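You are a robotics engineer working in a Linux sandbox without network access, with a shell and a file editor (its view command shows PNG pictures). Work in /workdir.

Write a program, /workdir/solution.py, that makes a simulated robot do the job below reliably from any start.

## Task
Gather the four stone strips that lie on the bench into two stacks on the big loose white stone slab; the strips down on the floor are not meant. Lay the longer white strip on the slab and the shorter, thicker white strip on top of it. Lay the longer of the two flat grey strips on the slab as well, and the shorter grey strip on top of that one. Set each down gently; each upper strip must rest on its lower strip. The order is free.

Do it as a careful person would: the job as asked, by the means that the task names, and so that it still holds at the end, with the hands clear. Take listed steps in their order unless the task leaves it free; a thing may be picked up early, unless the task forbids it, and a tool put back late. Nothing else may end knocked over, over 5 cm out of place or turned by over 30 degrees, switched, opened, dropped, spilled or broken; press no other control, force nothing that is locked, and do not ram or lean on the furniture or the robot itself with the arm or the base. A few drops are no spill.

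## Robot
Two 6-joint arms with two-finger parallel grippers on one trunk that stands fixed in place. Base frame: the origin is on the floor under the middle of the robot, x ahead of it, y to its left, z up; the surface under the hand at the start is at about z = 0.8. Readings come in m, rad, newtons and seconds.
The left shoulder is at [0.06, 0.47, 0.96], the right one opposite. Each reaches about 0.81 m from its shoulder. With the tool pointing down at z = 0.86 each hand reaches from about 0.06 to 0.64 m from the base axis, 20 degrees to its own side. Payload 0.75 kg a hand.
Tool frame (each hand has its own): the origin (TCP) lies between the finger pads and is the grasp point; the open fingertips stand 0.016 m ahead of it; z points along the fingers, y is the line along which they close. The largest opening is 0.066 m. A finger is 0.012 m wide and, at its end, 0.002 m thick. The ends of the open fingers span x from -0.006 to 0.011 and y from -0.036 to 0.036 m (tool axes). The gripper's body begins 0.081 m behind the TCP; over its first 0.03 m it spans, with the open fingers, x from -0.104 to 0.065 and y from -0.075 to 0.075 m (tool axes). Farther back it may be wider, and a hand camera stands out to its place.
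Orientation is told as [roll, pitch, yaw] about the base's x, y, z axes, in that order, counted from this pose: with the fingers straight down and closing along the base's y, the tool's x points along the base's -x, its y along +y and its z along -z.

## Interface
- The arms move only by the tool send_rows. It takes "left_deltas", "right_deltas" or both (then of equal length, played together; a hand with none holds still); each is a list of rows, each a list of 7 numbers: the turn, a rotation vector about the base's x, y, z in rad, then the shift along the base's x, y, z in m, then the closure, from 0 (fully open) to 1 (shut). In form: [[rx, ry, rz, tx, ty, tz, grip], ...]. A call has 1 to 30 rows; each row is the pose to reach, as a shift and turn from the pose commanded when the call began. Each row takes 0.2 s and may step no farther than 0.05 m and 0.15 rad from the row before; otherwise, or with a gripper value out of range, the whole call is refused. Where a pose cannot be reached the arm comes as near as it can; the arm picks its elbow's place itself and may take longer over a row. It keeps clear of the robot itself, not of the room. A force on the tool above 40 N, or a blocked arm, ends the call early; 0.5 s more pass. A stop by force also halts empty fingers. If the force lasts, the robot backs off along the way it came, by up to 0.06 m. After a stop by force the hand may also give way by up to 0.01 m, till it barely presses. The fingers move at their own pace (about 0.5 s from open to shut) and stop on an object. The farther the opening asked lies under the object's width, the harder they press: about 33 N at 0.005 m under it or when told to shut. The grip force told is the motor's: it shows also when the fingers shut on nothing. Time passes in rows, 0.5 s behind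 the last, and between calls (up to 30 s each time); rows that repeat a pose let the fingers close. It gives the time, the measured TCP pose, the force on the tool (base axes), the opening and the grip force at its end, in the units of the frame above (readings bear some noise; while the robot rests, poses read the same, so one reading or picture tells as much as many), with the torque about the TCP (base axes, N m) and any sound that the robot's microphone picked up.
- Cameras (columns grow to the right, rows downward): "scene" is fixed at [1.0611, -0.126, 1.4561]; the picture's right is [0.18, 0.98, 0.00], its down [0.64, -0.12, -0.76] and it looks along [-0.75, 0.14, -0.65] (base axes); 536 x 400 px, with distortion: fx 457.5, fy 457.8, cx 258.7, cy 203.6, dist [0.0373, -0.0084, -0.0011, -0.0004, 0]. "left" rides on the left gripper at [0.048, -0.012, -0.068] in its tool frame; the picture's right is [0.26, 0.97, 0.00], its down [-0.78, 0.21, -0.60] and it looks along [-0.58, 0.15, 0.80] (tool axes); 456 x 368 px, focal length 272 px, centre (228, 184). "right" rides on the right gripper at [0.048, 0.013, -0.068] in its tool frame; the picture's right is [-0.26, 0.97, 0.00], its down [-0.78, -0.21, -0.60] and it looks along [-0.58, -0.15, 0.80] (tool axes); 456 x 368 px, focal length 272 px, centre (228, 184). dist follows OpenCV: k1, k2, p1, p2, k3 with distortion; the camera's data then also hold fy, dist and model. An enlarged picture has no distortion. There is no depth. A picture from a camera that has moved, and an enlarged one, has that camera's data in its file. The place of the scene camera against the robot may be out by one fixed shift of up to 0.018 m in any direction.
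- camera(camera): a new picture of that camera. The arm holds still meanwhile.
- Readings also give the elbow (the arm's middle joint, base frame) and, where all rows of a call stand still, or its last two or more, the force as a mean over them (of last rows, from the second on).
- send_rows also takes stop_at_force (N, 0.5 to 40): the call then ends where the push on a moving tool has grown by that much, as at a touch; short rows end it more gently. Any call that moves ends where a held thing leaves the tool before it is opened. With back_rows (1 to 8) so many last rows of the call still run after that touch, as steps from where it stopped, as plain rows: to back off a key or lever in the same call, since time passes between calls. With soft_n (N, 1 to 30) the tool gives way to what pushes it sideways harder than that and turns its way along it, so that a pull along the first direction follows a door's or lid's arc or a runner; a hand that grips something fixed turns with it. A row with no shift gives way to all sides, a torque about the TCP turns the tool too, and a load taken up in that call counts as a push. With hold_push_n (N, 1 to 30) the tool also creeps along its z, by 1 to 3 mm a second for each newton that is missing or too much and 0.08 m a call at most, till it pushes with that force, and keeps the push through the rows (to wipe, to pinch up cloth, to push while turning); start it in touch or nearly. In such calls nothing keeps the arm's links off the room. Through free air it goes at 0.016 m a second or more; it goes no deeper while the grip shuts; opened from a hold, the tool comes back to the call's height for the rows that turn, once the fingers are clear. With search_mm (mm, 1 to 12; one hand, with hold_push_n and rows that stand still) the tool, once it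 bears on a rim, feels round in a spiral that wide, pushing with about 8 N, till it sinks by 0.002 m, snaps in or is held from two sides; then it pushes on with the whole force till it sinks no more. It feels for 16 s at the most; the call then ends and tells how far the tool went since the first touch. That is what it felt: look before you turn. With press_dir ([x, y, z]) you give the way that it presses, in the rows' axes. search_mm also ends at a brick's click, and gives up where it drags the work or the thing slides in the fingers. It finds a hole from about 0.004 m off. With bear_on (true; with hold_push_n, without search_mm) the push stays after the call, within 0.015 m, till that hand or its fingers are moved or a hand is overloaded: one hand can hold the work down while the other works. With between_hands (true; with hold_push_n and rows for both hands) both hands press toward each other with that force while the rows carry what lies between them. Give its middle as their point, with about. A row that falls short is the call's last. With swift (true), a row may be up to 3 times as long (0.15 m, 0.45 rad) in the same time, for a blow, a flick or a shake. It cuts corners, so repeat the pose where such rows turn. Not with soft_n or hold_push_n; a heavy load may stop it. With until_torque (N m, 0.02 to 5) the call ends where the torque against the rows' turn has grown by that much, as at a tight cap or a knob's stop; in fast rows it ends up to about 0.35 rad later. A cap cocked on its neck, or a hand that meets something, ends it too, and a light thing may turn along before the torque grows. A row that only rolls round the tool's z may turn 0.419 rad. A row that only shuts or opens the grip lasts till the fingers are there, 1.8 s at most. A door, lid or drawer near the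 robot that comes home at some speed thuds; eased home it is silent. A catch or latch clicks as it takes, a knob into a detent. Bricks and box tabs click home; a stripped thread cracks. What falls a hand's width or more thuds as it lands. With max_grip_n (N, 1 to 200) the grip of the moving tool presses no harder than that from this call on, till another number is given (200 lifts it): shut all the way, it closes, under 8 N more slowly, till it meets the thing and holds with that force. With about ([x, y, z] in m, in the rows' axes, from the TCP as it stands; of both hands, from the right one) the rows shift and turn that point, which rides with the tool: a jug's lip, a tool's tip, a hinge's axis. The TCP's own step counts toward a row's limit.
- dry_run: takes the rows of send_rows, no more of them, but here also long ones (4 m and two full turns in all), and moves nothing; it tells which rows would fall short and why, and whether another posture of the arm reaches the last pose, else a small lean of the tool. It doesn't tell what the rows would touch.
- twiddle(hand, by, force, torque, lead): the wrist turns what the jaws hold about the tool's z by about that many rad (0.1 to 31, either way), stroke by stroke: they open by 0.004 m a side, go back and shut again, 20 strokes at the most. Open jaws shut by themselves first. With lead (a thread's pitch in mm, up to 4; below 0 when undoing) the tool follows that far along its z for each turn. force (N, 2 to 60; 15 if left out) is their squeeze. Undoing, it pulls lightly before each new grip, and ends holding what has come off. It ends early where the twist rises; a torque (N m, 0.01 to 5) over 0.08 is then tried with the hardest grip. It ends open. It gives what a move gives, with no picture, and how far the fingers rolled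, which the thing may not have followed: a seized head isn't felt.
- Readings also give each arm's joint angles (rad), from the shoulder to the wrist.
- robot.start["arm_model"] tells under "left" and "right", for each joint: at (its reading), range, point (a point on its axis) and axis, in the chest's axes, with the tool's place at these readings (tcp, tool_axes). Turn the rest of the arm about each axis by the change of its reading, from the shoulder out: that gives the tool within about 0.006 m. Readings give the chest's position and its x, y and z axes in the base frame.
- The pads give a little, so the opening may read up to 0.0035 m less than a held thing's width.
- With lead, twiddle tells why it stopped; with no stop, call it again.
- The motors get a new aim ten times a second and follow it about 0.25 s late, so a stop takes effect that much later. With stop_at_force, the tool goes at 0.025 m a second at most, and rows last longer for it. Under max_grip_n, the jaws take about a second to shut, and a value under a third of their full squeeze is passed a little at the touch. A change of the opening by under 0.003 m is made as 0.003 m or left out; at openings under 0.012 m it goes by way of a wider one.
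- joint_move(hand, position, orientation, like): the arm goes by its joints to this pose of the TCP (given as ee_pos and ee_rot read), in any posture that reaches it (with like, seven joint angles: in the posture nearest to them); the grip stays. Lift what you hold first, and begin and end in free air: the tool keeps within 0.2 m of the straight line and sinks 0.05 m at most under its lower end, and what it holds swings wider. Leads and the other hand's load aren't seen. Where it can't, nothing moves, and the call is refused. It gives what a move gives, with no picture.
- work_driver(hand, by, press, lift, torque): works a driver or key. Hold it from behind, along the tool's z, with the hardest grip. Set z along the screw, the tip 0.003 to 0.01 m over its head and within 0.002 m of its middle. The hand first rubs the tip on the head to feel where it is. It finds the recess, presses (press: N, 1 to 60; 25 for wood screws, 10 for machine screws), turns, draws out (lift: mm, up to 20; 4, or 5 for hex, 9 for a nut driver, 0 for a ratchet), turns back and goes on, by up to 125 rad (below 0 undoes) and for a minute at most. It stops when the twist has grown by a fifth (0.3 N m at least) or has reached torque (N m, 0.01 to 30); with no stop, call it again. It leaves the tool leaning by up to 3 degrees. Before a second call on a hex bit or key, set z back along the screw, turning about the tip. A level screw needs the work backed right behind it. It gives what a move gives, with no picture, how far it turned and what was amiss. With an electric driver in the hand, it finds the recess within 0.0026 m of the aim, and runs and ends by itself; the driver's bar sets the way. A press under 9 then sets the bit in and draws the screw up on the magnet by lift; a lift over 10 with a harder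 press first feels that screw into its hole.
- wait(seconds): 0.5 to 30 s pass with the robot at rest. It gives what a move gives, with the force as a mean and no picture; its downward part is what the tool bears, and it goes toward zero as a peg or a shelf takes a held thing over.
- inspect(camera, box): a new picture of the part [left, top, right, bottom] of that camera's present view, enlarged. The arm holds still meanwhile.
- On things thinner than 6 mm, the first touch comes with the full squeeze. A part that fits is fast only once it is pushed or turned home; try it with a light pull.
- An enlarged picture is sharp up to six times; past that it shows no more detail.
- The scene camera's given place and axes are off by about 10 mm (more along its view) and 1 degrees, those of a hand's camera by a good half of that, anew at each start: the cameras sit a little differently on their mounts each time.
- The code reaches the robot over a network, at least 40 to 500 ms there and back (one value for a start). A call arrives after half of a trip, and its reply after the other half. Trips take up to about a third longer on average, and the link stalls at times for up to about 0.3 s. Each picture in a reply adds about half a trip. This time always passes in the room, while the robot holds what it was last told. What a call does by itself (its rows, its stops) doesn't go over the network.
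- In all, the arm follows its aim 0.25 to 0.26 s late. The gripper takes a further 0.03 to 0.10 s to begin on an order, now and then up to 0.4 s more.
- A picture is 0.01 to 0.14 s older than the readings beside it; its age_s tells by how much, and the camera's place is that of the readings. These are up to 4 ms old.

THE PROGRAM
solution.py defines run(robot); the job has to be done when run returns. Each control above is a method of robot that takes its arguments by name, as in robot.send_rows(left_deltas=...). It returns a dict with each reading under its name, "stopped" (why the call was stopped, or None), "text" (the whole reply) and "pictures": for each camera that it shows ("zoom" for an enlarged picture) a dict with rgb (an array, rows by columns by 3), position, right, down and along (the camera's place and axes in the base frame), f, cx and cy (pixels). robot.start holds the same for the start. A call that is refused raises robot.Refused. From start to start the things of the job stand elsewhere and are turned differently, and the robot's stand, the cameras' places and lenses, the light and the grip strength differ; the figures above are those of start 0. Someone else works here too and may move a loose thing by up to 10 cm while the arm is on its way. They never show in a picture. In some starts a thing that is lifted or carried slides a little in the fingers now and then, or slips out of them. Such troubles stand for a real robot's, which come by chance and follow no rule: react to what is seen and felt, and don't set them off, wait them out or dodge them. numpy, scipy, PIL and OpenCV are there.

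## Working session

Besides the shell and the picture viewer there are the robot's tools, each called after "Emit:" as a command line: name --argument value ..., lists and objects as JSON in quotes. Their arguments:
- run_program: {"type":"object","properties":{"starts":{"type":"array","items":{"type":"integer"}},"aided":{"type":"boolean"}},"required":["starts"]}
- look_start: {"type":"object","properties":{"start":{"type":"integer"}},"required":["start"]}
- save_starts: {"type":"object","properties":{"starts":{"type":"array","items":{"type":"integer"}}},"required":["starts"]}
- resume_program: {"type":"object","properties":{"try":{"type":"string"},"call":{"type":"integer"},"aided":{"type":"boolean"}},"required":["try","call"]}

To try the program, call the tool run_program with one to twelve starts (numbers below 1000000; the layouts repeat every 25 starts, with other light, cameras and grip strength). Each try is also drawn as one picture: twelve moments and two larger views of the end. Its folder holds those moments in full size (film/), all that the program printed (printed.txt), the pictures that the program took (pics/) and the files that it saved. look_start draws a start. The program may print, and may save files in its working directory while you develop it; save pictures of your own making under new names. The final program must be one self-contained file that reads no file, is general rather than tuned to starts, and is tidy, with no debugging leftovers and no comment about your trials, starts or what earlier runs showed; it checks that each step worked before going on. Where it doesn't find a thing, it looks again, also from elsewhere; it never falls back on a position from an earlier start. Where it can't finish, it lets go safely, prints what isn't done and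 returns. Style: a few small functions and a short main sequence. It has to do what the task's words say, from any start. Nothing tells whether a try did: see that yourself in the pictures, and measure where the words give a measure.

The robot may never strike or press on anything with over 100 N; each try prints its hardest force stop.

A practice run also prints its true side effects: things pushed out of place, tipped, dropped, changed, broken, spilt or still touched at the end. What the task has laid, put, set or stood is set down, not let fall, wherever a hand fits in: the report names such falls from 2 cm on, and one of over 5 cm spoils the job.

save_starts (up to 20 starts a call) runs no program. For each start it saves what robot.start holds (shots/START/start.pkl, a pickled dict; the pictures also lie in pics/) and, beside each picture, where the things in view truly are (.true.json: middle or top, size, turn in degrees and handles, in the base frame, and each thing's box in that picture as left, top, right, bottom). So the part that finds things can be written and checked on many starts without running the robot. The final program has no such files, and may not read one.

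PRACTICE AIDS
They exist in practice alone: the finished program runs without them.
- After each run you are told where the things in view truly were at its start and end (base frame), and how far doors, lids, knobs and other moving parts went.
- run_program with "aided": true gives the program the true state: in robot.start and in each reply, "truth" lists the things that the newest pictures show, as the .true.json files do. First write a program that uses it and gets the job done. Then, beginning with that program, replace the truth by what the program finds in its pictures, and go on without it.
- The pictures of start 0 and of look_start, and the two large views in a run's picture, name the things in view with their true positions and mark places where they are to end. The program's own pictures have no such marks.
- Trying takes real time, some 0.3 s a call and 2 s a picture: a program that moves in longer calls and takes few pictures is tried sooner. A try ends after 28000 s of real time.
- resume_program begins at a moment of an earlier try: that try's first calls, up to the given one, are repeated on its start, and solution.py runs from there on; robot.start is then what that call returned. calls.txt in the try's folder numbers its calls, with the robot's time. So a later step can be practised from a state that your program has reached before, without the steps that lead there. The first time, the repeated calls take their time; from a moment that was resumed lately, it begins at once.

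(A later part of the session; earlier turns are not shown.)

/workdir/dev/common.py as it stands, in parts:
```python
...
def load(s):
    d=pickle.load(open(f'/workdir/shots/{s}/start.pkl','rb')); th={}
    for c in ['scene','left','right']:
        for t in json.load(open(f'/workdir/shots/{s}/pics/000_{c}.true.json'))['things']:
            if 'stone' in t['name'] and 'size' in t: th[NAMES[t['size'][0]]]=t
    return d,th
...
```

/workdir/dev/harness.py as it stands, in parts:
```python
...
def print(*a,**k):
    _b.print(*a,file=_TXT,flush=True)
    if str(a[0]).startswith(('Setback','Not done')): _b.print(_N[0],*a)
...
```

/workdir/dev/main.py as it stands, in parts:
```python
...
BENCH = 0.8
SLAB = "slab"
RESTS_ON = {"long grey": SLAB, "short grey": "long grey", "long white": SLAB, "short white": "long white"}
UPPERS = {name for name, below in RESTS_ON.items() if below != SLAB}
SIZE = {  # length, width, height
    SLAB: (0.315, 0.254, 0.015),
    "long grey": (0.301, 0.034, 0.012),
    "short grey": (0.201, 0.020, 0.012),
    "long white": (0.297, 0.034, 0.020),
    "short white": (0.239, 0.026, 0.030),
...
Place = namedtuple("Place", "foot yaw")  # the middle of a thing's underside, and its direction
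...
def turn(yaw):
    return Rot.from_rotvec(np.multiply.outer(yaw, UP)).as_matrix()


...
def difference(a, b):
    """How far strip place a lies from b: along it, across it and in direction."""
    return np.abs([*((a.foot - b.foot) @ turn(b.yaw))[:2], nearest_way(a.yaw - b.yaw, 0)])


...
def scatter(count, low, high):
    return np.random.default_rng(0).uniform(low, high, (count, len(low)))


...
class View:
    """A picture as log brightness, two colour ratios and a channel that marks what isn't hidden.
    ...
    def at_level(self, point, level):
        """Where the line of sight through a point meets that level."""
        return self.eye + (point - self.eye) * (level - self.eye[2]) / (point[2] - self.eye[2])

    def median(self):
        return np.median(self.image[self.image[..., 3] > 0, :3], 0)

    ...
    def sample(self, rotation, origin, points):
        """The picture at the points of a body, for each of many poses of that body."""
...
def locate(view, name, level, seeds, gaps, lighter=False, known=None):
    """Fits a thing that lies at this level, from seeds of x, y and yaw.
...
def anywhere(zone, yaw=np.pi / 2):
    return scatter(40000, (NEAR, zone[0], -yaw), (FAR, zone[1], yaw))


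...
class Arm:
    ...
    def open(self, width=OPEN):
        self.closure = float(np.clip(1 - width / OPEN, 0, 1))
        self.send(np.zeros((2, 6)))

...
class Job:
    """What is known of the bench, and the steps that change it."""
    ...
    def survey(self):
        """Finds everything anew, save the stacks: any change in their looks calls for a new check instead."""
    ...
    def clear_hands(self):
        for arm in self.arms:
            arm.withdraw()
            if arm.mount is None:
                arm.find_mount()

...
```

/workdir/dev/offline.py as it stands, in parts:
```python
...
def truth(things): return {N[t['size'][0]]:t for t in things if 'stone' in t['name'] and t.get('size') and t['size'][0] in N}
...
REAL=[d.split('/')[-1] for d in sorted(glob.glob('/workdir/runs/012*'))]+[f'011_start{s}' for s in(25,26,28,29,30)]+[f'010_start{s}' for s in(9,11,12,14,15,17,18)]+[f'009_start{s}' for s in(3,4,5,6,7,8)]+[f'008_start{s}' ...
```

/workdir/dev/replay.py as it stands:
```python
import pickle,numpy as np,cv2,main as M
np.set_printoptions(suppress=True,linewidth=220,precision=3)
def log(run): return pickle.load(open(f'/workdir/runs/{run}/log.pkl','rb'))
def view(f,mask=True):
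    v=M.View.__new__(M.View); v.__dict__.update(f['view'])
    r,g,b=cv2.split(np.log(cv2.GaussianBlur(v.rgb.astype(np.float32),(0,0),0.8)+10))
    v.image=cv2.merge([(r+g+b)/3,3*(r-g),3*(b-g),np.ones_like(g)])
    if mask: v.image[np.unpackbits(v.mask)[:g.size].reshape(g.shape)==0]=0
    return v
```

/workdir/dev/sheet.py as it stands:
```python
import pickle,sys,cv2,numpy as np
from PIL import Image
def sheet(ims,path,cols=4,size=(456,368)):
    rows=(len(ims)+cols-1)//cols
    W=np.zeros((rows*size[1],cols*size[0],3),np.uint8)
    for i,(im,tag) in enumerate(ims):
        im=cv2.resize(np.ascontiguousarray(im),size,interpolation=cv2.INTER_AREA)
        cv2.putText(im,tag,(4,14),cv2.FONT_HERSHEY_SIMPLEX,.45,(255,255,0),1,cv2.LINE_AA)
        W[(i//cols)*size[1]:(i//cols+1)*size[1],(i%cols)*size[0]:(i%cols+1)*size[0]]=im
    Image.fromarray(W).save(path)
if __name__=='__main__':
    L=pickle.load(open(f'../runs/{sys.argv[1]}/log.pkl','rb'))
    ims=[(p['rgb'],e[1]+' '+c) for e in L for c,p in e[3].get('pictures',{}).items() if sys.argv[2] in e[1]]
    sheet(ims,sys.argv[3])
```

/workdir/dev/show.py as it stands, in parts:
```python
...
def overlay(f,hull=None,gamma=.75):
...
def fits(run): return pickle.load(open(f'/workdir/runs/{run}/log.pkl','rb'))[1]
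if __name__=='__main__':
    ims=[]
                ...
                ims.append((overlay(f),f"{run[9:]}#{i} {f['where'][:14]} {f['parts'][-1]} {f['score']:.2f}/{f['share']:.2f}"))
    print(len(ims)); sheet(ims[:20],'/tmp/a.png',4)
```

Emit:
run_program --starts '[55,84,59,111,110,66,69,63,86,50,51,64]' --aided true

```text
start 55: the program ran to its end; ended at 45 s after 35 calls; force stops 0; side effects: none; picture: runs/017_start55/film.png
truly, at the start (base frame, m): stone strip middle [0.474, 0.258, 0.81], turned -2.0 degrees; white stone slab middle [0.394, 0.014, 0.807], turned -166.0 degrees; stone strip middle [0.384, 0.442, 0.815], turned -162.0 degrees; broken stone strip middle [0.45, -0.21, 0.806], turned -180.0 degrees; broken stone strip middle [0.561, -0.31, 0.806], turned 158.0 degrees; grease-spotted tile middle [0.37, 0.7, 0.805], turned 90.0 degrees; rubber stamp middle [0.45, -0.49, 0.839], turned 90.0 degrees; batch card middle [0.72, -0.15, 0.801], turned 90.0 degrees; scored tile middle [0.59, 0.67, 0.805], turned 87.0 degrees; slurry-stained tile middle [0.59, 0.83, 0.805], turned 92.0 degrees; ink pad middle [0.59, -0.46, 0.808], turned 90.0 degrees; green belt button middle [0.58, 0.99, 0.882], slid to -0.0 (shut 0.0, open 0.005); marble offcut middle [0.751, -0.023, 0.805], turned 64.0 degrees
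truly, at the end (base frame, m): stone strip middle [0.474, 0.258, 0.81], turned -2.0 degrees; white stone slab middle [0.394, 0.014, 0.807], turned -166.0 degrees; stone strip middle [0.384, 0.442, 0.815], turned -162.0 degrees; broken stone strip middle [0.45, -0.21, 0.806], turned -180.0 degrees; broken stone strip middle [0.561, -0.31, 0.806], turned 158.0 degrees; rubber stamp middle [0.45, -0.49, 0.839], turned 90.0 degrees
truly, parts that move: green belt button slides from 0 (shut) to 5 (open) mm: -0 at the start, -0 to -0 on the way, -0 at the end

start 84: the program ran to its end; ended at 59 s after 35 calls; force stops 0; side effects: none; picture: runs/017_start84/film.png
truly, at the start (base frame, m): stone strip middle [0.492, 0.289, 0.81], turned -177.0 degrees; white stone slab middle [0.388, 0.038, 0.807], turned 88.0 degrees; stone strip middle [0.413, 0.45, 0.815], turned 86.0 degrees; broken stone strip middle [0.53, -0.178, 0.806], turned -2.0 degrees; broken stone strip middle [0.339, -0.259, 0.806], turned -14.0 degrees; spanner middle [0.665, 0.15, 0.804], turned 94.0 degrees; batch card middle [0.72, -0.15, 0.801], turned 90.0 degrees; marble offcut middle [0.751, -0.023, 0.805], turned 64.0 degrees; bench scale tare button middle [0.734, 0.095, 0.819], slid to -0.0 (shut 0.0, open 0.002)
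truly, at the end (base frame, m): stone strip middle [0.492, 0.289, 0.81], turned -177.0 degrees; white stone slab middle [0.388, 0.038, 0.807], turned 88.0 degrees; stone strip middle [0.413, 0.45, 0.815], turned 86.0 degrees; broken stone strip middle [0.53, -0.178, 0.806], turned -2.0 degrees; broken stone strip middle [0.339, -0.259, 0.806], turned -14.0 degrees; rubber stamp middle [0.45, -0.49, 0.839], turned 90.0 degrees
truly, parts that move: bench scale tare button slides from 0 (shut) to 2 (open) mm: -0 at the start, -0 to -0 on the way, -0 at the end

start 59: the program ran to its end; ended at 50 s after 35 calls; force stops 0; side effects: none; picture: runs/017_start59/film.png
truly, at the start (base frame, m): stone strip middle [0.492, 0.289, 0.81], turned -177.0 degrees; white stone slab middle [0.388, 0.038, 0.807], turned 88.0 degrees; stone strip middle [0.413, 0.45, 0.815], turned 86.0 degrees; broken stone strip middle [0.53, -0.178, 0.806], turned -2.0 degrees; broken stone strip middle [0.339, -0.259, 0.806], turned -14.0 degrees; finished tile middle [0.59, 0.51, 0.805], turned 91.0 degrees; spray bottle middle [0.78, 0.34, 0.935], turned -100.0 degrees; spanner middle [0.665, 0.15, 0.804], turned 94.0 degrees; wax block middle [0.73, 0.5, 0.815], turned 94.0 degrees; scored tile middle [0.59, 0.67, 0.805], turned 87.0 degrees; grease-spotted tile middle [0.37, 0.7, 0.805], turned 90.0 degrees; felt buffing block middle [0.8, 0.5, 0.818], turned 84.0 degrees; batch card middle [0.72, -0.15, 0.801], turned 90.0 degrees; bench scale tare button middle [0.734, 0.095, 0.819], slid to -0.0 (shut 0.0, open 0.002); marble offcut middle [0.751, -0.023, 0.805], turned 64.0 degrees; sponge middle [0.73, 0.65, 0.816]
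truly, at the end (base frame, m): stone strip middle [0.492, 0.289, 0.81], turned -177.0 degrees; white stone slab middle [0.388, 0.038, 0.807], turned 88.0 degrees; stone strip middle [0.413, 0.45, 0.815], turned 86.0 degrees; broken stone strip middle [0.53, -0.178, 0.806], turned -2.0 degrees; broken stone strip middle [0.339, -0.259, 0.806], turned -14.0 degrees; rubber stamp middle [0.45, -0.49, 0.839], turned 90.0 degrees
truly, parts that move: bench scale tare button slides from 0 (shut) to 2 (open) mm: -0 at the start, -0 to -0 on the way, -0 at the end

start 111: the program ran to its end; ended at 53 s after 35 calls; force stops 0; side effects: none; picture: runs/017_start111/film.png
truly, at the start (base frame, m): stone strip middle [0.4, 0.25, 0.81], turned 180.0 degrees; white stone slab middle [0.404, -0.061, 0.807], turned 179.0 degrees; stone strip middle [0.303, 0.428, 0.815], turned -73.0 degrees; broken stone strip middle [0.363, -0.263, 0.806], turned 5.0 degrees; broken stone strip middle [0.331, -0.418, 0.806], turned -107.0 degrees; spanner middle [0.615, 0.15, 0.804], turned 94.0 degrees; bench scale tare button middle [0.684, 0.095, 0.819], slid to -0.0 (shut 0.0, open 0.002); batch card middle [0.67, -0.15, 0.801], turned 90.0 degrees; rubber stamp middle [0.4, -0.49, 0.839], turned 90.0 degrees; marble offcut middle [0.701, -0.023, 0.805], turned 64.0 degrees
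truly, at the end (base frame, m): stone strip middle [0.4, 0.25, 0.81], turned 180.0 degrees; white stone slab middle [0.404, -0.061, 0.807], turned 179.0 degrees; stone strip middle [0.303, 0.428, 0.815], turned -73.0 degrees; broken stone strip middle [0.363, -0.263, 0.806], turned 5.0 degrees; broken stone strip middle [0.331, -0.418, 0.806], turned -107.0 degrees; rubber stamp middle [0.4, -0.49, 0.839], turned 90.0 degrees; ink pad middle [0.54, -0.46, 0.808], turned 90.0 degrees; finished tile middle [0.54, 0.51, 0.805], turned 91.0 degrees
truly, parts that move: bench scale tare button slides from 0 (shut) to 2 (open) mm: -0 at the start, -0 to -0 on the way, -0 at the end

start 110: the program ran to its end; ended at 46 s after 35 calls; force stops 0; side effects: none; picture: runs/017_start110/film.png
truly, at the start (base frame, m): stone strip middle [0.503, 0.229, 0.81], turned -2.0 degrees; white stone slab middle [0.45, 0.017, 0.807], turned 5.0 degrees; stone strip middle [0.403, 0.349, 0.815], turned 161.0 degrees; broken stone strip middle [0.532, -0.216, 0.806], turned -170.0 degrees; broken stone strip middle [0.435, -0.305, 0.806], turned 166.0 degrees; grease-spotted tile middle [0.42, 0.7, 0.805], turned 90.0 degrees; scored tile middle [0.64, 0.67, 0.805], turned 87.0 degrees; slurry-stained tile middle [0.64, 0.83, 0.805], turned 92.0 degrees; finished tile middle [0.64, 0.51, 0.805], turned 91.0 degrees; rubber stamp middle [0.5, -0.49, 0.839], turned 90.0 degrees
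truly, at the end (base frame, m): stone strip middle [0.503, 0.229, 0.81], turned -2.0 degrees; white stone slab middle [0.45, 0.017, 0.807], turned 5.0 degrees; stone strip middle [0.403, 0.349, 0.815], turned 161.0 degrees; broken stone strip middle [0.532, -0.216, 0.806], turned -170.0 degrees; broken stone strip middle [0.435, -0.305, 0.806], turned 166.0 degrees; rubber stamp middle [0.5, -0.49, 0.839], turned 90.0 degrees

start 66: the program ran to its end; ended at 58 s after 35 calls; force stops 0; side effects: none; picture: runs/017_start66/film.png
truly, at the start (base frame, m): stone strip middle [0.52, 0.292, 0.81], turned -4.0 degrees; white stone slab middle [0.496, 0.08, 0.807], turned -14.0 degrees; stone strip middle [0.408, 0.442, 0.815], turned -43.0 degrees; broken stone strip middle [0.58, -0.161, 0.806], turned 2.0 degrees; broken stone strip middle [0.428, -0.309, 0.806], turned -80.0 degrees; rubber stamp middle [0.5, -0.44, 0.839], turned 90.0 degrees; spanner middle [0.715, 0.2, 0.804], turned 94.0 degrees
truly, at the end (base frame, m): stone strip middle [0.52, 0.292, 0.81], turned -4.0 degrees; white stone slab middle [0.496, 0.08, 0.807], turned -14.0 degrees; stone strip middle [0.408, 0.442, 0.815], turned -43.0 degrees; broken stone strip middle [0.58, -0.161, 0.806], turned 2.0 degrees; broken stone strip middle [0.428, -0.309, 0.806], turned -80.0 degrees; rubber stamp middle [0.5, -0.44, 0.839], turned 90.0 degrees

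start 69: the program ran to its end; ended at 52 s after 35 calls; force stops 0; side effects: none; picture: runs/017_start69/film.png
truly, at the start (base frame, m): stone strip middle [0.483, 0.194, 0.81], turned -4.0 degrees; white stone slab middle [0.483, -0.021, 0.807], turned 96.0 degrees; stone strip middle [0.349, 0.354, 0.815], turned 89.0 degrees; broken stone strip middle [0.474, -0.263, 0.806], turned 180.0 degrees; broken stone strip middle [0.398, -0.385, 0.806], turned 122.0 degrees; spanner middle [0.665, 0.1, 0.804], turned 94.0 degrees; finished tile middle [0.59, 0.46, 0.805], turned 91.0 degrees; bench scale tare button middle [0.734, 0.045, 0.819], slid to -0.0 (shut 0.0, open 0.002); spray bottle middle [0.78, 0.29, 0.935], turned -100.0 degrees; spray bottle trigger middle [0.786, 0.326, 1.025], turned to -0.0 degrees (shut 0.0, open 20.0)
truly, at the end (base frame, m): stone strip middle [0.483, 0.194, 0.81], turned -4.0 degrees; white stone slab middle [0.483, -0.021, 0.807], turned 96.0 degrees; stone strip middle [0.349, 0.354, 0.815], turned 89.0 degrees; broken stone strip middle [0.474, -0.263, 0.806], turned 180.0 degrees; broken stone strip middle [0.398, -0.385, 0.806], turned 122.0 degrees; rubber stamp middle [0.45, -0.54, 0.839], turned 90.0 degrees; grease-spotted tile middle [0.37, 0.65, 0.805], turned 90.0 degrees
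truly, parts that move: bench scale tare button slides from 0 (shut) to 2 (open) mm: -0 at the start, -0 to -0 on the way, -0 at the end; spray bottle trigger turns from 0 (shut) to 20 (open) degrees: -0 at the start, -0 to -0 on the way, -0 at the end

start 63: the program ran to its end; ended at 45 s after 35 calls; force stops 0; side effects: none; picture: runs/017_start63/film.png
truly, at the start (base frame, m): stone strip middle [0.356, 0.327, 0.81], turned 175.0 degrees; white stone slab middle [0.375, 0.102, 0.807], turned -10.0 degrees; stone strip middle [0.412, 0.441, 0.815], turned 12.0 degrees; broken stone strip middle [0.434, -0.182, 0.806], turned -167.0 degrees; broken stone strip middle [0.321, -0.289, 0.806], turned -160.0 degrees; spanner middle [0.615, 0.2, 0.804], turned 94.0 degrees; bench scale tare button middle [0.684, 0.145, 0.819], slid to -0.0 (shut 0.0, open 0.002); rubber stamp middle [0.4, -0.44, 0.839], turned 90.0 degrees; batch card middle [0.67, -0.1, 0.801], turned 90.0 degrees; spray bottle middle [0.73, 0.39, 0.935], turned -100.0 degrees; finished tile middle [0.54, 0.56, 0.805], turned 91.0 degrees; ink pad middle [0.54, -0.41, 0.808], turned 90.0 degrees; marble offcut middle [0.701, 0.027, 0.805], turned 64.0 degrees; bench scale middle [0.77, 0.2, 0.809], turned -90.0 degrees
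truly, at the end (base frame, m): stone strip middle [0.356, 0.327, 0.81], turned 175.0 degrees; white stone slab middle [0.375, 0.102, 0.807], turned -10.0 degrees; stone strip middle [0.412, 0.441, 0.815], turned 12.0 degrees; broken stone strip middle [0.434, -0.182, 0.806], turned -167.0 degrees; broken stone strip middle [0.321, -0.289, 0.806], turned -160.0 degrees; rubber stamp middle [0.4, -0.44, 0.839], turned 90.0 degrees; ink pad middle [0.54, -0.41, 0.808], turned 90.0 degrees
truly, parts that move: bench scale tare button slides from 0 (shut) to 2 (open) mm: -0 at the start, -0 to -0 on the way, -0 at the end

start 86: the program ran to its end; ended at 60 s after 35 calls; force stops 0; side effects: none; picture: runs/017_start86/film.png
truly, at the start (base frame, m): stone strip middle [0.4, 0.25, 0.81], turned 180.0 degrees; white stone slab middle [0.404, -0.061, 0.807], turned 179.0 degrees; stone strip middle [0.303, 0.428, 0.815], turned -73.0 degrees; broken stone strip middle [0.363, -0.263, 0.806], turned 5.0 degrees; broken stone strip middle [0.331, -0.418, 0.806], turned -107.0 degrees; spanner middle [0.615, 0.15, 0.804], turned 94.0 degrees; bench scale tare button middle [0.684, 0.095, 0.819], slid to -0.0 (shut 0.0, open 0.002)
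truly, at the end (base frame, m): stone strip middle [0.4, 0.25, 0.81], turned 180.0 degrees; white stone slab middle [0.404, -0.061, 0.807], turned 179.0 degrees; stone strip middle [0.303, 0.428, 0.815], turned -73.0 degrees; broken stone strip middle [0.363, -0.263, 0.806], turned 5.0 degrees; broken stone strip middle [0.331, -0.418, 0.806], turned -107.0 degrees; rubber stamp middle [0.4, -0.49, 0.839], turned 90.0 degrees; ink pad middle [0.54, -0.46, 0.808], turned 90.0 degrees; finished tile middle [0.54, 0.51, 0.805], turned 91.0 degrees
truly, parts that move: bench scale tare button slides from 0 (shut) to 2 (open) mm: -0 at the start, -0 to -0 on the way, -0 at the end

start 50: the program ran to its end; ended at 48 s after 35 calls; force stops 0; side effects: none; picture: runs/017_start50/film.png
truly, at the start (base frame, m): stone strip middle [0.441, 0.219, 0.81], turned 6.0 degrees; white stone slab middle [0.444, -0.022, 0.807], turned 169.0 degrees; stone strip middle [0.522, 0.31, 0.815], turned 7.0 degrees; broken stone strip middle [0.466, -0.249, 0.806], turned 10.0 degrees; broken stone strip middle [0.394, -0.345, 0.806], turned -177.0 degrees; rubber stamp middle [0.45, -0.49, 0.839], turned 90.0 degrees; batch card middle [0.72, -0.15, 0.801], turned 90.0 degrees; ink pad middle [0.59, -0.46, 0.808], turned 90.0 degrees; marble offcut middle [0.751, -0.023, 0.805], turned 64.0 degrees
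truly, at the end (base frame, m): stone strip middle [0.441, 0.219, 0.81], turned 6.0 degrees; white stone slab middle [0.444, -0.022, 0.807], turned 169.0 degrees; stone strip middle [0.522, 0.31, 0.815], turned 7.0 degrees; broken stone strip middle [0.466, -0.249, 0.806], turned 10.0 degrees; broken stone strip middle [0.394, -0.345, 0.806], turned -177.0 degrees; rubber stamp middle [0.45, -0.49, 0.839], turned 90.0 degrees

start 51: the program ran to its end; ended at 47 s after 35 calls; force stops 0; side effects: none; picture: runs/017_start51/film.png
truly, at the start (base frame, m): stone strip middle [0.4, 0.25, 0.81], turned 180.0 degrees; white stone slab middle [0.383, 0.016, 0.807], turned 158.0 degrees; stone strip middle [0.286, 0.4, 0.815], turned -77.0 degrees; broken stone strip middle [0.476, -0.242, 0.806], turned -7.0 degrees; broken stone strip middle [0.346, -0.397, 0.806], turned 14.0 degrees; rubber stamp middle [0.4, -0.49, 0.839], turned 90.0 degrees; batch card middle [0.67, -0.15, 0.801], turned 90.0 degrees; ink pad middle [0.54, -0.46, 0.808], turned 90.0 degrees; marble offcut middle [0.701, -0.023, 0.805], turned 64.0 degrees; spanner middle [0.615, 0.15, 0.804], turned 94.0 degrees; tile crate middle [0.75, -0.37, 0.86], turned 90.0 degrees
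truly, at the end (base frame, m): stone strip middle [0.4, 0.25, 0.81], turned 180.0 degrees; white stone slab middle [0.383, 0.016, 0.807], turned 158.0 degrees; stone strip middle [0.286, 0.4, 0.815], turned -77.0 degrees; broken stone strip middle [0.476, -0.242, 0.806], turned -7.0 degrees; broken stone strip middle [0.346, -0.397, 0.806], turned 14.0 degrees; rubber stamp middle [0.4, -0.49, 0.839], turned 90.0 degrees; ink pad middle [0.54, -0.46, 0.808], turned 90.0 degrees; finished tile middle [0.54, 0.51, 0.805], turned 91.0 degrees

start 64: the program ran to its end; ended at 51 s after 35 calls; force stops 0; side effects: none; picture: runs/017_start64/film.png
truly, at the start (base frame, m): stone strip middle [0.447, 0.231, 0.81], turned 173.0 degrees; white stone slab middle [0.394, -0.061, 0.807], turned 1.0 degrees; stone strip middle [0.368, 0.324, 0.815], turned 165.0 degrees; broken stone strip middle [0.393, -0.272, 0.806], turned 4.0 degrees; broken stone strip middle [0.382, -0.426, 0.806], turned -146.0 degrees; spanner middle [0.665, 0.1, 0.804], turned 94.0 degrees; bench scale tare button middle [0.734, 0.045, 0.819], slid to -0.0 (shut 0.0, open 0.002)
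truly, at the end (base frame, m): stone strip middle [0.447, 0.231, 0.81], turned 173.0 degrees; white stone slab middle [0.394, -0.061, 0.807], turned 1.0 degrees; stone strip middle [0.368, 0.324, 0.815], turned 165.0 degrees; broken stone strip middle [0.393, -0.272, 0.806], turned 4.0 degrees; broken stone strip middle [0.382, -0.426, 0.806], turned -146.0 degrees; rubber stamp middle [0.45, -0.54, 0.839], turned 90.0 degrees; grease-spotted tile middle [0.37, 0.65, 0.805], turned 90.0 degrees
truly, parts that move: bench scale tare button slides from 0 (shut) to 2 (open) mm: -0 at the start, -0 to -0 on the way, -0 at the end
```

```bash
cd /workdir/dev; cat >> offline.py <<'E'
REAL+=[d.split('/')[-1] for d in sorted(glob.glob('/workdir/runs/017*'))]
class Tape:
    "plays recorded replies in their order"
    Refused=RuntimeError
    def __init__(s,run):
        s.start,s.L=pickle.load(open(f'/workdir/runs/{run}/survey.pkl','rb')); s.i=0; s.truth={}
        for n,kw,r in s.L: s.truth.update(truth(r.get('truth') or []))
    def __getattr__(s,n):
        def f(**kw):
            m,_,r=s.L[s.i]; assert m==n,(m,n); s.i+=1; return r
        return f
E
cat > t17.py <<'E'
# search views: every strip searched for with the hands' cameras
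from offline import *
from main import *
import main as M,sys
from sheet import sheet
from show import overlay
from multiprocessing import Pool
cv2.setNumThreads(1)
vi=View.__init__
def init(s,p,*a,**k): vi(s,p,*a,**k); s.rgb=p['rgb']
View.__init__=init
def one(k):
    R=Tape(k); J=Job(R); J.clear_hands(); rec=[]; loc=M.locate; srch=J.search
    def l(view,name,*a,**kw):
        r=loc(view,name,*a,**kw); rec.append((name,r,view,np.packbits(view.image[...,3]>0))); return r
    M.locate=l; J.search=lambda names:None; txt=k+'\n'; ims=[]
    order=[SLAB,'long white','short white','long grey','short grey']
    def report(tag,nv):
        nonlocal txt
        views=[x[2] for x in rec if x[0]=='long white']
        for n in order:
            if not any(x[0]==n for x in rec): continue
            _,r,v,m=max((x for x in rec if x[0]==n),key=lambda x:x[1].score); t=R.truth[n]
            d=difference(r.place,Place(np.append(t['centre'][:2],.8),np.radians(t['yaw'])))
            f=max((loc(w,n,BENCH,anywhere(w.zone),(.007,.003)) for w in views),key=lambda r:r.score) if n!=SLAB else r
            txt+=f"   {tag} {n:12s} {r.score:.2f}/{r.share:.2f} {d} {'BAD' if (d>(.05,.045,.15)).any() else '   '} false {f.score:.2f} {f.place.foot[:2]}\n"
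            if (d>(.05,.045,.15)).any() or r.score<.3: ims.append((overlay(dict(view=dict(v.__dict__,mask=m),hull=r.hull,parts=[n])),f'{k[9:]} {tag} {n} {r.score:.2f}'))
        rec.clear()
    try:
        J.survey(); report('scene ',3); J.places={}; srch(order); report('search',8)
    finally: M.locate=loc
    return txt,ims
if __name__=='__main__':
    with Pool(2) as p: out=p.map(one,[k for k in REAL if k.startswith('017')],1)
    print(''.join(t for t,_ in out)); sheet([i for _,m in out for i in m][:24],'/tmp/a.png',4)
E
export OMP_NUM_THREADS=1 OPENBLAS_NUM_THREADS=1; time python t17.py
```

```text
017_start110
   scene  slab         0.49/1.00 [0.001 0.041 0.02 ]     false 0.49 [0.447 0.058]
   scene  long white   0.49/1.00 [0.008 0.035 0.011]     false 0.08 [0.332 0.042]
   scene  short white  0.50/1.00 [0.016 0.026 0.03 ]     false 0.22 [0.333 0.067]
   scene  long grey    0.36/1.00 [0.007 0.055 0.032] BAD false 0.20 [0.215 0.079]
   scene  short grey   0.34/1.00 [0.013 0.054 0.044] BAD false 0.15 [0.208 0.1  ]
   search slab         0.41/0.85 [0.007 0.007 0.025]     false 0.41 [0.456 0.025]
   search long white   0.50/1.00 [0.    0.001 0.014]     false 0.16 [0.485 0.145]
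   search short white  0.50/1.00 [0.001 0.003 0.024]     false 0.16 [0.281 0.037]
   search long grey    0.43/1.00 [0.006 0.032 0.021]     false 0.19 [0.28  0.218]
   search short grey   0.44/1.00 [0.007 0.022 0.029]     false 0.27 [0.269 0.26 ]
017_start111
   scene  slab         0.48/1.00 [0.008 0.018 0.005]     false 0.48 [ 0.412 -0.043]
   scene  long white   0.50/1.00 [0.009 0.02  0.01 ]     false 0.17 [ 0.386 -0.157]
   scene  short white  0.50/1.00 [0.018 0.015 0.006]     false 0.22 [ 0.541 -0.057]
   scene  long grey    0.42/1.00 [0.01  0.017 0.004]     false 0.16 [ 0.654 -0.286]
   scene  short grey   0.36/1.00 [0.02  0.004 0.016]     false 0.12 [ 0.658 -0.245]
   search slab         0.43/0.87 [0.005 0.004 0.02 ]     false 0.43 [ 0.408 -0.065]
   search long white   0.53/1.00 [0.008 0.035 0.051]     false 0.16 [ 0.423 -0.182]
   search short white  0.49/1.00 [0.016 0.005 0.044]     false 0.18 [ 0.353 -0.182]
   search long grey    0.47/1.00 [0.002 0.002 0.014]     false 0.16 [0.747 0.606]
   search short grey   0.42/1.00 [0.003 0.004 0.002]     false 0.14 [0.688 0.593]
017_start50
   scene  slab         0.47/1.00 [0.011 0.002 0.002]     false 0.47 [ 0.456 -0.022]
   scene  long white   0.49/1.00 [0.013 0.008 0.002]     false 0.19 [ 0.416 -0.129]
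   scene  short white  0.48/0.97 [0.017 0.011 0.008]     false 0.14 [ 0.405 -0.12 ]
   scene  long grey    0.36/1.00 [0.008 0.011 0.009]     false 0.05 [ 0.488 -0.236]
   scene  short grey   0.36/1.00 [0.005 0.014 0.015]     false 0.06 [0.694 0.13 ]
   search slab         0.40/0.83 [0.005 0.003 0.041]     false 0.40 [ 0.45 -0.02]
   search long white   0.52/1.00 [0.001 0.007 0.008]     false 0.21 [ 0.444 -0.14 ]
   search short white  0.49/1.00 [0.004 0.006 0.015]     false 0.23 [ 0.379 -0.155]
   search long grey    0.44/1.00 [0.007 0.006 0.038]     false 0.15 [ 0.488 -0.254]
   search short grey   0.46/1.00 [0.005 0.009 0.03 ]     false 0.17 [ 0.51  -0.605]
017_start51
   scene  slab         0.51/1.00 [0.028 0.021 0.001]     false 0.51 [0.416 0.025]
   scene  long white   0.50/1.00 [0.036 0.005 0.006]     false 0.17 [ 0.361 -0.066]
   scene  short white  0.48/1.00 [0.005 0.039 0.009]     false 0.22 [ 0.533 -0.016]
   scene  long grey    0.39/1.00 [0.032 0.017 0.011]     false 0.04 [0.333 0.411]
   scene  short grey   0.34/1.00 [0.035 0.008 0.003]     false 0.09 [0.345 0.395]
   search slab         0.35/0.74 [0.002 0.003 0.022]     false 0.35 [0.386 0.018]
   search long white   0.52/1.00 [0.005 0.001 0.018]     false 0.13 [0.394 0.248]
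   search short white  0.51/1.00 [0.005 0.019 0.014]     false 0.12 [0.41  0.254]
   search long grey    0.46/1.00 [0.008 0.013 0.012]     false 0.13 [0.391 0.238]
   search short grey   0.48/1.00 [0.004 0.019 0.008]     false 0.09 [0.458 0.232]
017_start55
   scene  slab         0.51/1.00 [0.005 0.022 0.011]     false 0.51 [0.393 0.036]
   scene  long white   0.49/1.00 [0.002 0.026 0.   ]     false 0.22 [0.673 0.483]
   scene  short white  0.45/1.00 [0.005 0.031 0.001]     false 0.23 [0.69 0.11]
   scene  long grey    0.45/1.00 [0.001 0.021 0.004]     false 0.06 [ 0.24  -0.211]
   scene  short grey   0.33/1.00 [0.011 0.02  0.022]     false 0.12 [0.681 0.595]
   search slab         0.41/0.78 [0.004 0.007 0.055]     false 0.41 [0.399 0.008]
   search long white   0.47/1.00 [0.002 0.001 0.019]     false 0.17 [ 0.443 -0.102]
   search short white  0.43/1.00 [0.003 0.006 0.031]     false 0.21 [ 0.378 -0.128]
   search long grey    0.45/1.00 [0.001 0.009 0.051]     false 0.09 [0.437 0.257]
   search short grey   0.47/1.00 [0.002 0.015 0.051]     false 0.12 [0.639 0.224]
017_start59
   scene  slab         0.47/1.00 [0.011 0.047 0.018] BAD false 0.47 [0.341 0.051]
   scene  long white   0.52/1.00 [0.036 0.02  0.012]     false 0.13 [0.589 0.393]
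   scene  short white  0.48/1.00 [0.02  0.037 0.023]     false 0.17 [0.597 0.382]
   scene  long grey    0.38/1.00 [0.045 0.007 0.012]     false 0.08 [ 0.518 -0.155]
   scene  short grey   0.36/1.00 [0.054 0.007 0.015] BAD false 0.09 [ 0.566 -0.149]
   search slab         0.41/0.81 [0.002 0.005 0.044]     false 0.41 [0.383 0.04 ]
   search long white   0.51/1.00 [0.003 0.014 0.052]     false 0.15 [ 0.626 -0.56 ]
   search short white  0.33/0.74 [0.008 0.007 0.029]     false 0.17 [ 0.545 -0.546]
   search long grey    0.44/1.00 [0.004 0.003 0.025]     false 0.09 [0.433 0.432]
   search short grey   0.46/1.00 [0.002 0.002 0.023]     false 0.16 [ 0.516 -0.608]
017_start63
   scene  slab         0.49/1.00 [0.011 0.003 0.003]     false 0.49 [0.387 0.103]
   scene  long white   0.50/1.00 [0.007 0.006 0.011]     false 0.18 [0.699 0.482]
   scene  short white  0.48/1.00 [0.009 0.007 0.022]     false 0.17 [0.704 0.448]
   scene  long grey    0.48/1.00 [0.015 0.005 0.014]     false 0.11 [ 0.462 -0.187]
   scene  short grey   0.48/1.00 [0.014 0.009 0.004]     false 0.10 [ 0.651 -0.305]
   search slab         0.42/0.84 [0.    0.002 0.039]     false 0.42 [0.375 0.1  ]
   search long white   0.47/1.00 [0.101 0.15  0.352] BAD false 0.23 [0.342 0.326]
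   search short white  0.31/0.87 [0.123 0.081 0.263] BAD false 0.20 [0.396 0.302]
   search long grey    0.44/1.00 [0.006 0.017 0.014]     false 0.10 [0.408 0.307]
   search short grey   0.46/0.99 [0.003 0.025 0.012]     false 0.13 [ 0.305 -0.311]
017_start64
   scene  slab         0.49/1.00 [0.007 0.04  0.001]     false 0.49 [ 0.4   -0.021]
   scene  long white   0.50/1.00 [0.    0.038 0.003]     false 0.09 [0.424 0.09 ]
   scene  short white  0.49/1.00 [0.008 0.039 0.011]     false 0.18 [ 0.702 -0.077]
   scene  long grey    0.34/1.00 [0.01  0.046 0.01 ] BAD false 0.06 [0.355 0.375]
   scene  short grey   0.21/0.96 [0.288 0.711 0.963] BAD false 0.19 [ 0.393 -0.374]
   search slab         0.44/0.86 [0.001 0.003 0.082]     false 0.44 [ 0.395 -0.064]
   search long white   0.50/1.00 [0.002 0.006 0.019]     false 0.12 [ 0.385 -0.177]
   search short white  0.51/1.00 [0.001 0.001 0.009]     false 0.19 [ 0.305 -0.178]
   search long grey    0.45/1.00 [0.006 0.001 0.079]     false 0.10 [ 0.396 -0.285]
   search short grey   0.42/1.00 [0.004 0.006 0.102]     false 0.19 [ 0.401 -0.434]
017_start66
   scene  slab         0.48/1.00 [0.02  0.018 0.001]     false 0.48 [0.52  0.092]
   scene  long white   0.45/1.00 [0.023 0.008 0.006]     false 0.03 [0.585 0.295]
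   scene  short white  0.48/1.00 [0.016 0.022 0.02 ]     false 0.11 [0.607 0.024]
   scene  long grey    0.37/1.00 [0.022 0.018 0.017]     false 0.03 [ 0.668 -0.413]
   scene  short grey   0.30/1.00 [0.022 0.03  0.014]     false 0.07 [ 0.687 -0.369]
   search slab         0.45/0.94 [0.006 0.    0.003]     false 0.45 [0.502 0.079]
   search long white   0.50/1.00 [0.    0.001 0.015]     false 0.19 [0.495 0.287]
   search short white  0.43/0.89 [0.002 0.015 0.011]     false 0.20 [ 0.471 -0.036]
   search long grey    0.43/1.00 [0.004 0.007 0.081]     false 0.22 [ 0.289 -0.032]
   search short grey   0.37/1.00 [0.007 0.006 0.105]     false 0.27 [ 0.289 -0.065]
017_start69
   scene  slab         0.48/1.00 [0.024 0.009 0.016]     false 0.48 [ 0.477 -0.046]
   scene  long white   0.50/1.00 [0.001 0.026 0.009]     false 0.10 [ 0.462 -0.163]
   scene  short white  0.37/0.94 [0.025 0.001 0.015]     false 0.13 [ 0.491 -0.174]
   scene  long grey    0.40/1.00 [0.012 0.023 0.011]     false 0.07 [ 0.473 -0.296]
   scene  short grey   0.36/1.00 [0.012 0.023 0.014]     false 0.08 [ 0.522 -0.304]
   search slab         0.36/0.78 [0.001 0.003 0.01 ]     false 0.36 [ 0.486 -0.02 ]
   search long white   0.52/1.00 [0.002 0.006 0.05 ]     false 0.18 [ 0.534 -0.145]
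   search short white  0.42/0.87 [0.007 0.    0.066]     false 0.21 [ 0.475 -0.156]
   search long grey    0.42/1.00 [0.001 0.004 0.015]     false 0.09 [ 0.421 -0.42 ]
   search short grey   0.40/1.00 [0.004 0.005 0.044]     false 0.14 [ 0.397 -0.394]
017_start84
   scene  slab         0.48/1.00 [0.012 0.01  0.008]     false 0.48 [0.379 0.05 ]
   scene  long white   0.52/1.00 [0.01  0.009 0.002]     false 0.11 [0.656 0.424]
   scene  short white  0.48/1.00 [0.005 0.009 0.001]     false 0.17 [ 0.382 -0.064]
   scene  long grey    0.41/1.00 [0.01  0.016 0.014]     false 0.23 [ 0.216 -0.338]
   scene  short grey   0.37/1.00 [0.012 0.017 0.004]     false 0.23 [0.21  0.263]
   search slab         0.40/0.79 [0.005 0.002 0.068]     false 0.40 [0.386 0.043]
   search long white   0.49/1.00 [0.006 0.002 0.074]     false 0.11 [ 0.447 -0.079]
   search short white  0.33/0.81 [0.016 0.    0.04 ]     false 0.14 [0.434 0.471]
   search long grey    0.41/1.00 [0.002 0.002 0.023]     false 0.10 [0.633 0.581]
   search short grey   0.44/1.00 [0.003 0.003 0.031]     false 0.11 [ 0.456 -0.609]
017_start86
   scene  slab         0.51/1.00 [0.006 0.007 0.016]     false 0.51 [ 0.398 -0.054]
   scene  long white   0.52/1.00 [0.011 0.008 0.02 ]     false 0.18 [ 0.369 -0.162]
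   scene  short white  0.48/1.00 [0.012 0.012 0.018]     false 0.23 [ 0.524 -0.054]
   scene  long grey    0.39/1.00 [0.002 0.006 0.023]     false 0.11 [0.289 0.461]
   scene  short grey   0.44/1.00 [0.003 0.001 0.027]     false 0.20 [0.612 0.192]
   search slab         0.43/0.86 [0.002 0.006 0.009]     false 0.43 [ 0.406 -0.067]
   search long white   0.52/1.00 [0.002 0.019 0.057]     false 0.18 [0.305 0.478]
   search short white  0.51/0.99 [0.01  0.016 0.037]     false 0.22 [0.294 0.446]
   search long grey    0.47/1.00 [0.    0.004 0.002]     false 0.18 [0.305 0.476]
   search short grey   0.43/1.00 [0.002 0.002 0.009]     false 0.13 [0.614 0.571]

real	3m54.308s
user	7m35.413s
sys	0m1.142s
```

View /tmp/a.png

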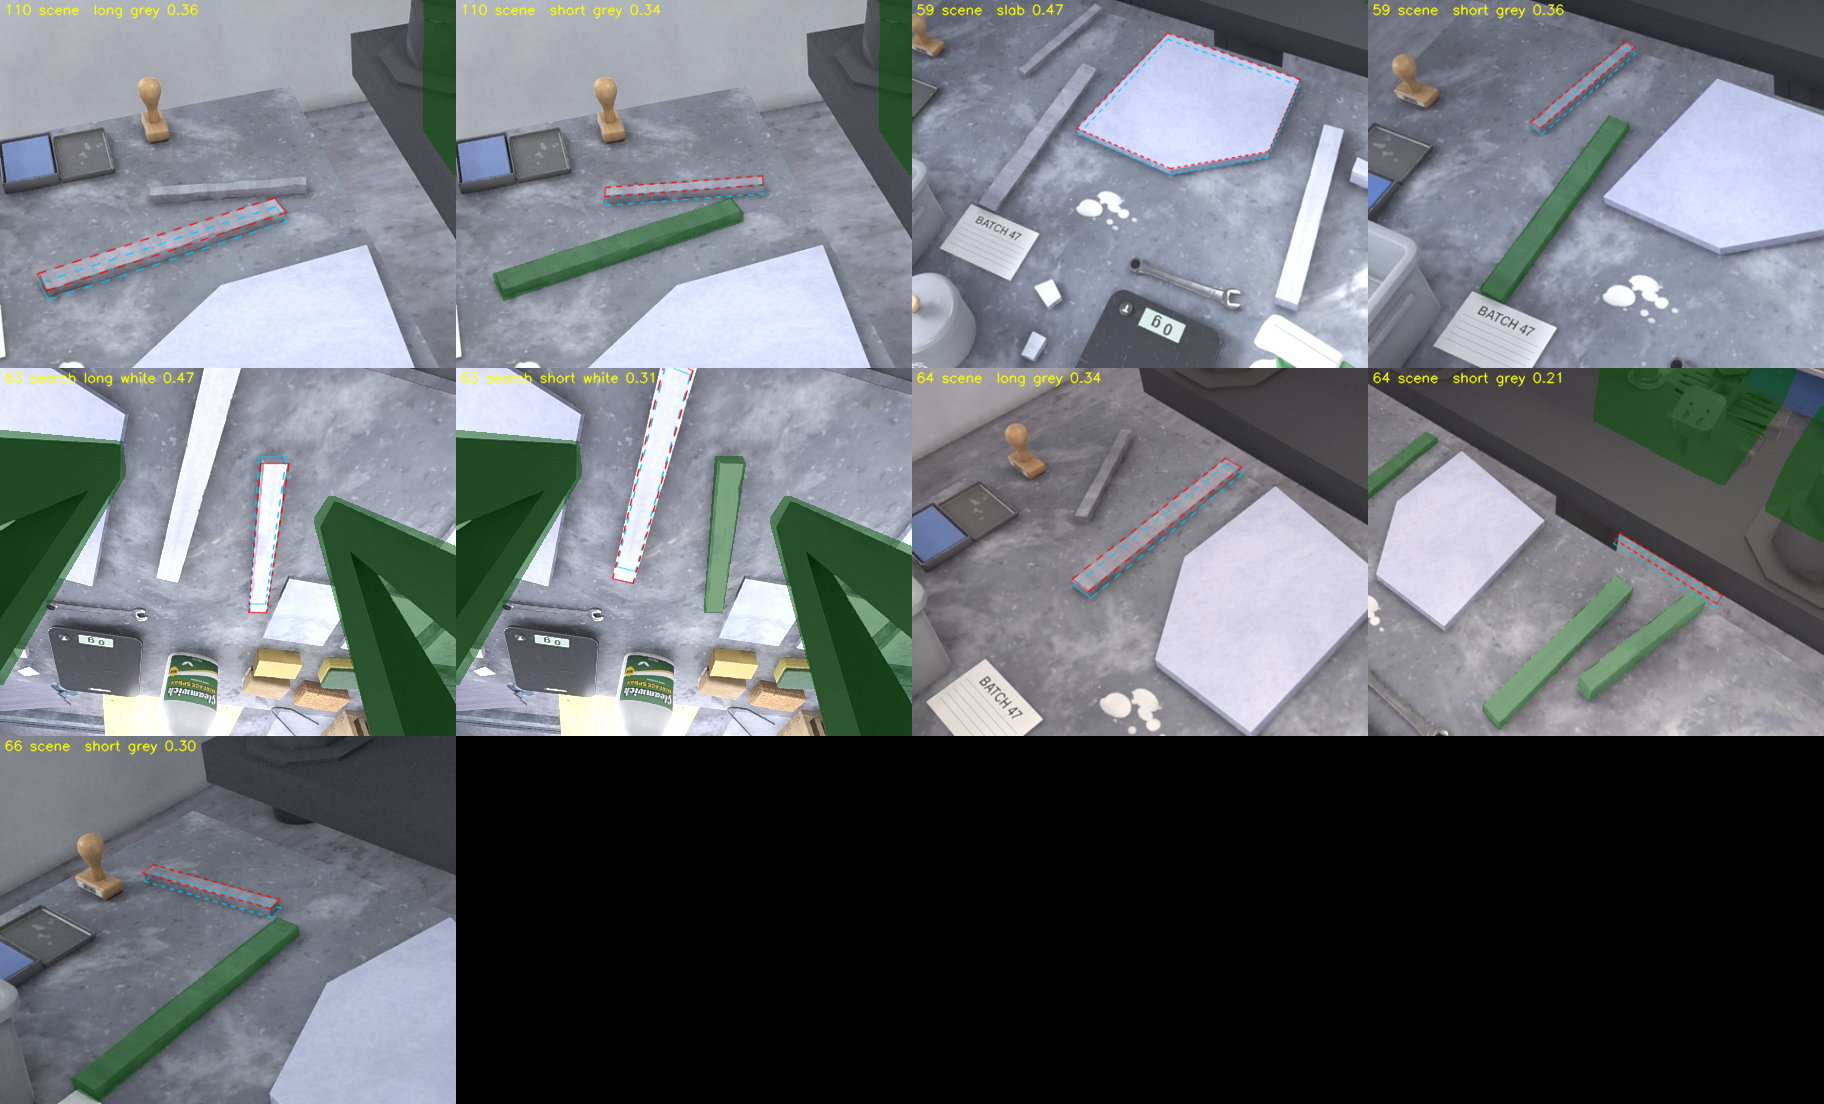

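```bash
cd /workdir/dev; cat > t18.py <<'E'
# logged scene views of later surveys, fitted anew: scores of strips on the slab and on the bench
import pickle,glob,numpy as np,sys
from main import *
from replay import *
from multiprocessing import Pool
cv2.setNumThreads(1)
def one(d):
    L,F=pickle.load(open(d+'/log.pkl','rb')); out=[]; br=None; seen=set()
    for i,f in enumerate(F):
        if 'survey' not in f['where'] or 'search' in f['where'] or 'closer' in f['where']: continue
        n=f['parts'][0]
        if n=='slab':
            v=view(f); foot,yaw=f['place']; off=foot-(*f['truth']['slab']['centre'][:2],.8)
            if br is None: br=np.median(v.sample(turn(yaw)[None],foot[None],scatter(400,(-.11,-.09,.015),(.11,.11,.015)))[0][:,0])
            continue
        t=f['truth'].get(n)
        if not t or not(f['view']['zone'][0]<t['centre'][1]+off[1]<f['view']['zone'][1]): continue
        key=(n,tuple(np.round(t['centre'],2)),f['view']['zone'])
        if key in seen or t['centre'][2]-SIZE[n][2]/2<.808: continue
        seen.add(key); v=view(f); v.white=np.r_[br,v.median()[1:]]
        r=locate(v,n,BENCH,anywhere(v.zone),(.007,.003)); p=Place(v.at_level(r.place.foot,.815),r.place.yaw)
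        out.append((d[8:],i,n,round(float(r.score),2),round(float(f['score']),2),round(float(r.share),2),difference(p,Place(np.append(t['centre'][:2],.8)+off,np.radians(t['yaw']))),t['centre'][2],t['tilt']))
    return out
if __name__=='__main__':
    with Pool(2) as p: R=sum(p.map(one,[d for d in sorted(glob.glob('../runs/0*')) if 8<=int(d[8:11])<=11],1),[])
    for n in RESTS_ON:
        A=sorted((r for r in R if r[2]==n),key=lambda r:r[3]); print(n,len(A),[a[3] for a in A])
        for a in A[:4]: print('   ',a)
E
export OMP_NUM_THREADS=1 OPENBLAS_NUM_THREADS=1; time python t18.py
```

```text
long grey 33 [0.25, 0.26, 0.26, 0.27, 0.31, 0.31, 0.32, 0.32, 0.33, 0.33, 0.34, 0.35, 0.37, 0.37, 0.37, 0.38, 0.38, 0.38, 0.38, 0.39, 0.39, 0.39, 0.39, 0.4, 0.4, 0.4, 0.41, 0.41, 0.41, 0.41, 0.42, 0.42, 0.42]
    ('009_start6', 23, 'long grey', 0.25, 0.25, 1.0, array([0.   , 0.001, 0.004]), 0.821, 0)
    ('008_start19', 22, 'long grey', 0.26, 0.26, 1.0, array([0.009, 0.001, 0.007]), 0.821, 0)
    ('011_start30', 39, 'long grey', 0.26, 0.26, 1.0, array([0.   , 0.001, 0.   ]), 0.821, 0)
    ('011_start30', 23, 'long grey', 0.27, 0.27, 1.0, array([0.   , 0.001, 0.012]), 0.821, 0)
short grey 16 [0.01, 0.02, 0.03, 0.07, 0.09, 0.1, 0.36, 0.37, 0.38, 0.38, 0.38, 0.39, 0.39, 0.39, 0.39, 0.41]
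    ('008_start5', 43, 'short grey', 0.01, 0.09, 0.55, array([0.344, 0.151, 0.739]), 0.833, 0)
    ('008_start10', 43, 'short grey', 0.02, 0.09, 0.55, array([0.261, 0.193, 0.533]), 0.833, 0)
    ('008_start13', 58, 'short grey', 0.03, 0.09, 1.0, array([0.361, 0.086, 0.357]), 0.833, 0)
    ('008_start19', 41, 'short grey', 0.07, 0.14, 0.55, array([0.033, 0.262, 0.359]), 0.833, 0)
long white 40 [0.18, 0.19, 0.25, 0.29, 0.3, 0.32, 0.32, 0.32, 0.32, 0.34, 0.36, 0.37, 0.37, 0.38, 0.38, 0.39, 0.39, 0.39, 0.39, 0.39, 0.39, 0.39, 0.4, 0.4, 0.4, 0.4, 0.41, 0.42, 0.42, 0.43, 0.43, 0.44, 0.44, 0.45, 0.45, 0.45, 0.46, 0.46, 0.47, 0.5]
    ('008_start5', 186, 'long white', 0.18, 0.15, 0.83, array([0.037, 0.014, 0.025]), 0.825, 0)
    ('008_start5', 151, 'long white', 0.19, 0.15, 0.83, array([0.038, 0.014, 0.027]), 0.825, 0)
    ('009_start7', 51, 'long white', 0.25, 0.23, 1.0, array([0.243, 0.235, 1.367]), 0.825, 0)
    ('011_start25', 685, 'long white', 0.29, 0.29, 1.0, array([0.015, 0.026, 0.066]), 0.833, 17)
short white 14 [0.11, 0.12, 0.13, 0.15, 0.15, 0.17, 0.17, 0.17, 0.18, 0.2, 0.21, 0.22, 0.44, 0.47]
    ('008_start19', 87, 'short white', 0.11, 0.09, 0.74, array([0.361, 0.182, 1.187]), 0.85, 0)
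    ('008_start10', 85, 'short white', 0.12, 0.1, 1.0, array([0.011, 0.112, 0.016]), 0.85, 0)
    ('008_start7', 69, 'short white', 0.13, 0.2, 0.61, array([0.002, 0.012, 0.032]), 0.83, 0)
    ('008_start13', 88, 'short white', 0.15, 0.15, 0.56, array([0.339, 0.115, 1.072]), 0.85, 0)
real	0m26.425s
user	0m45.632s
sys	0m3.298s
```

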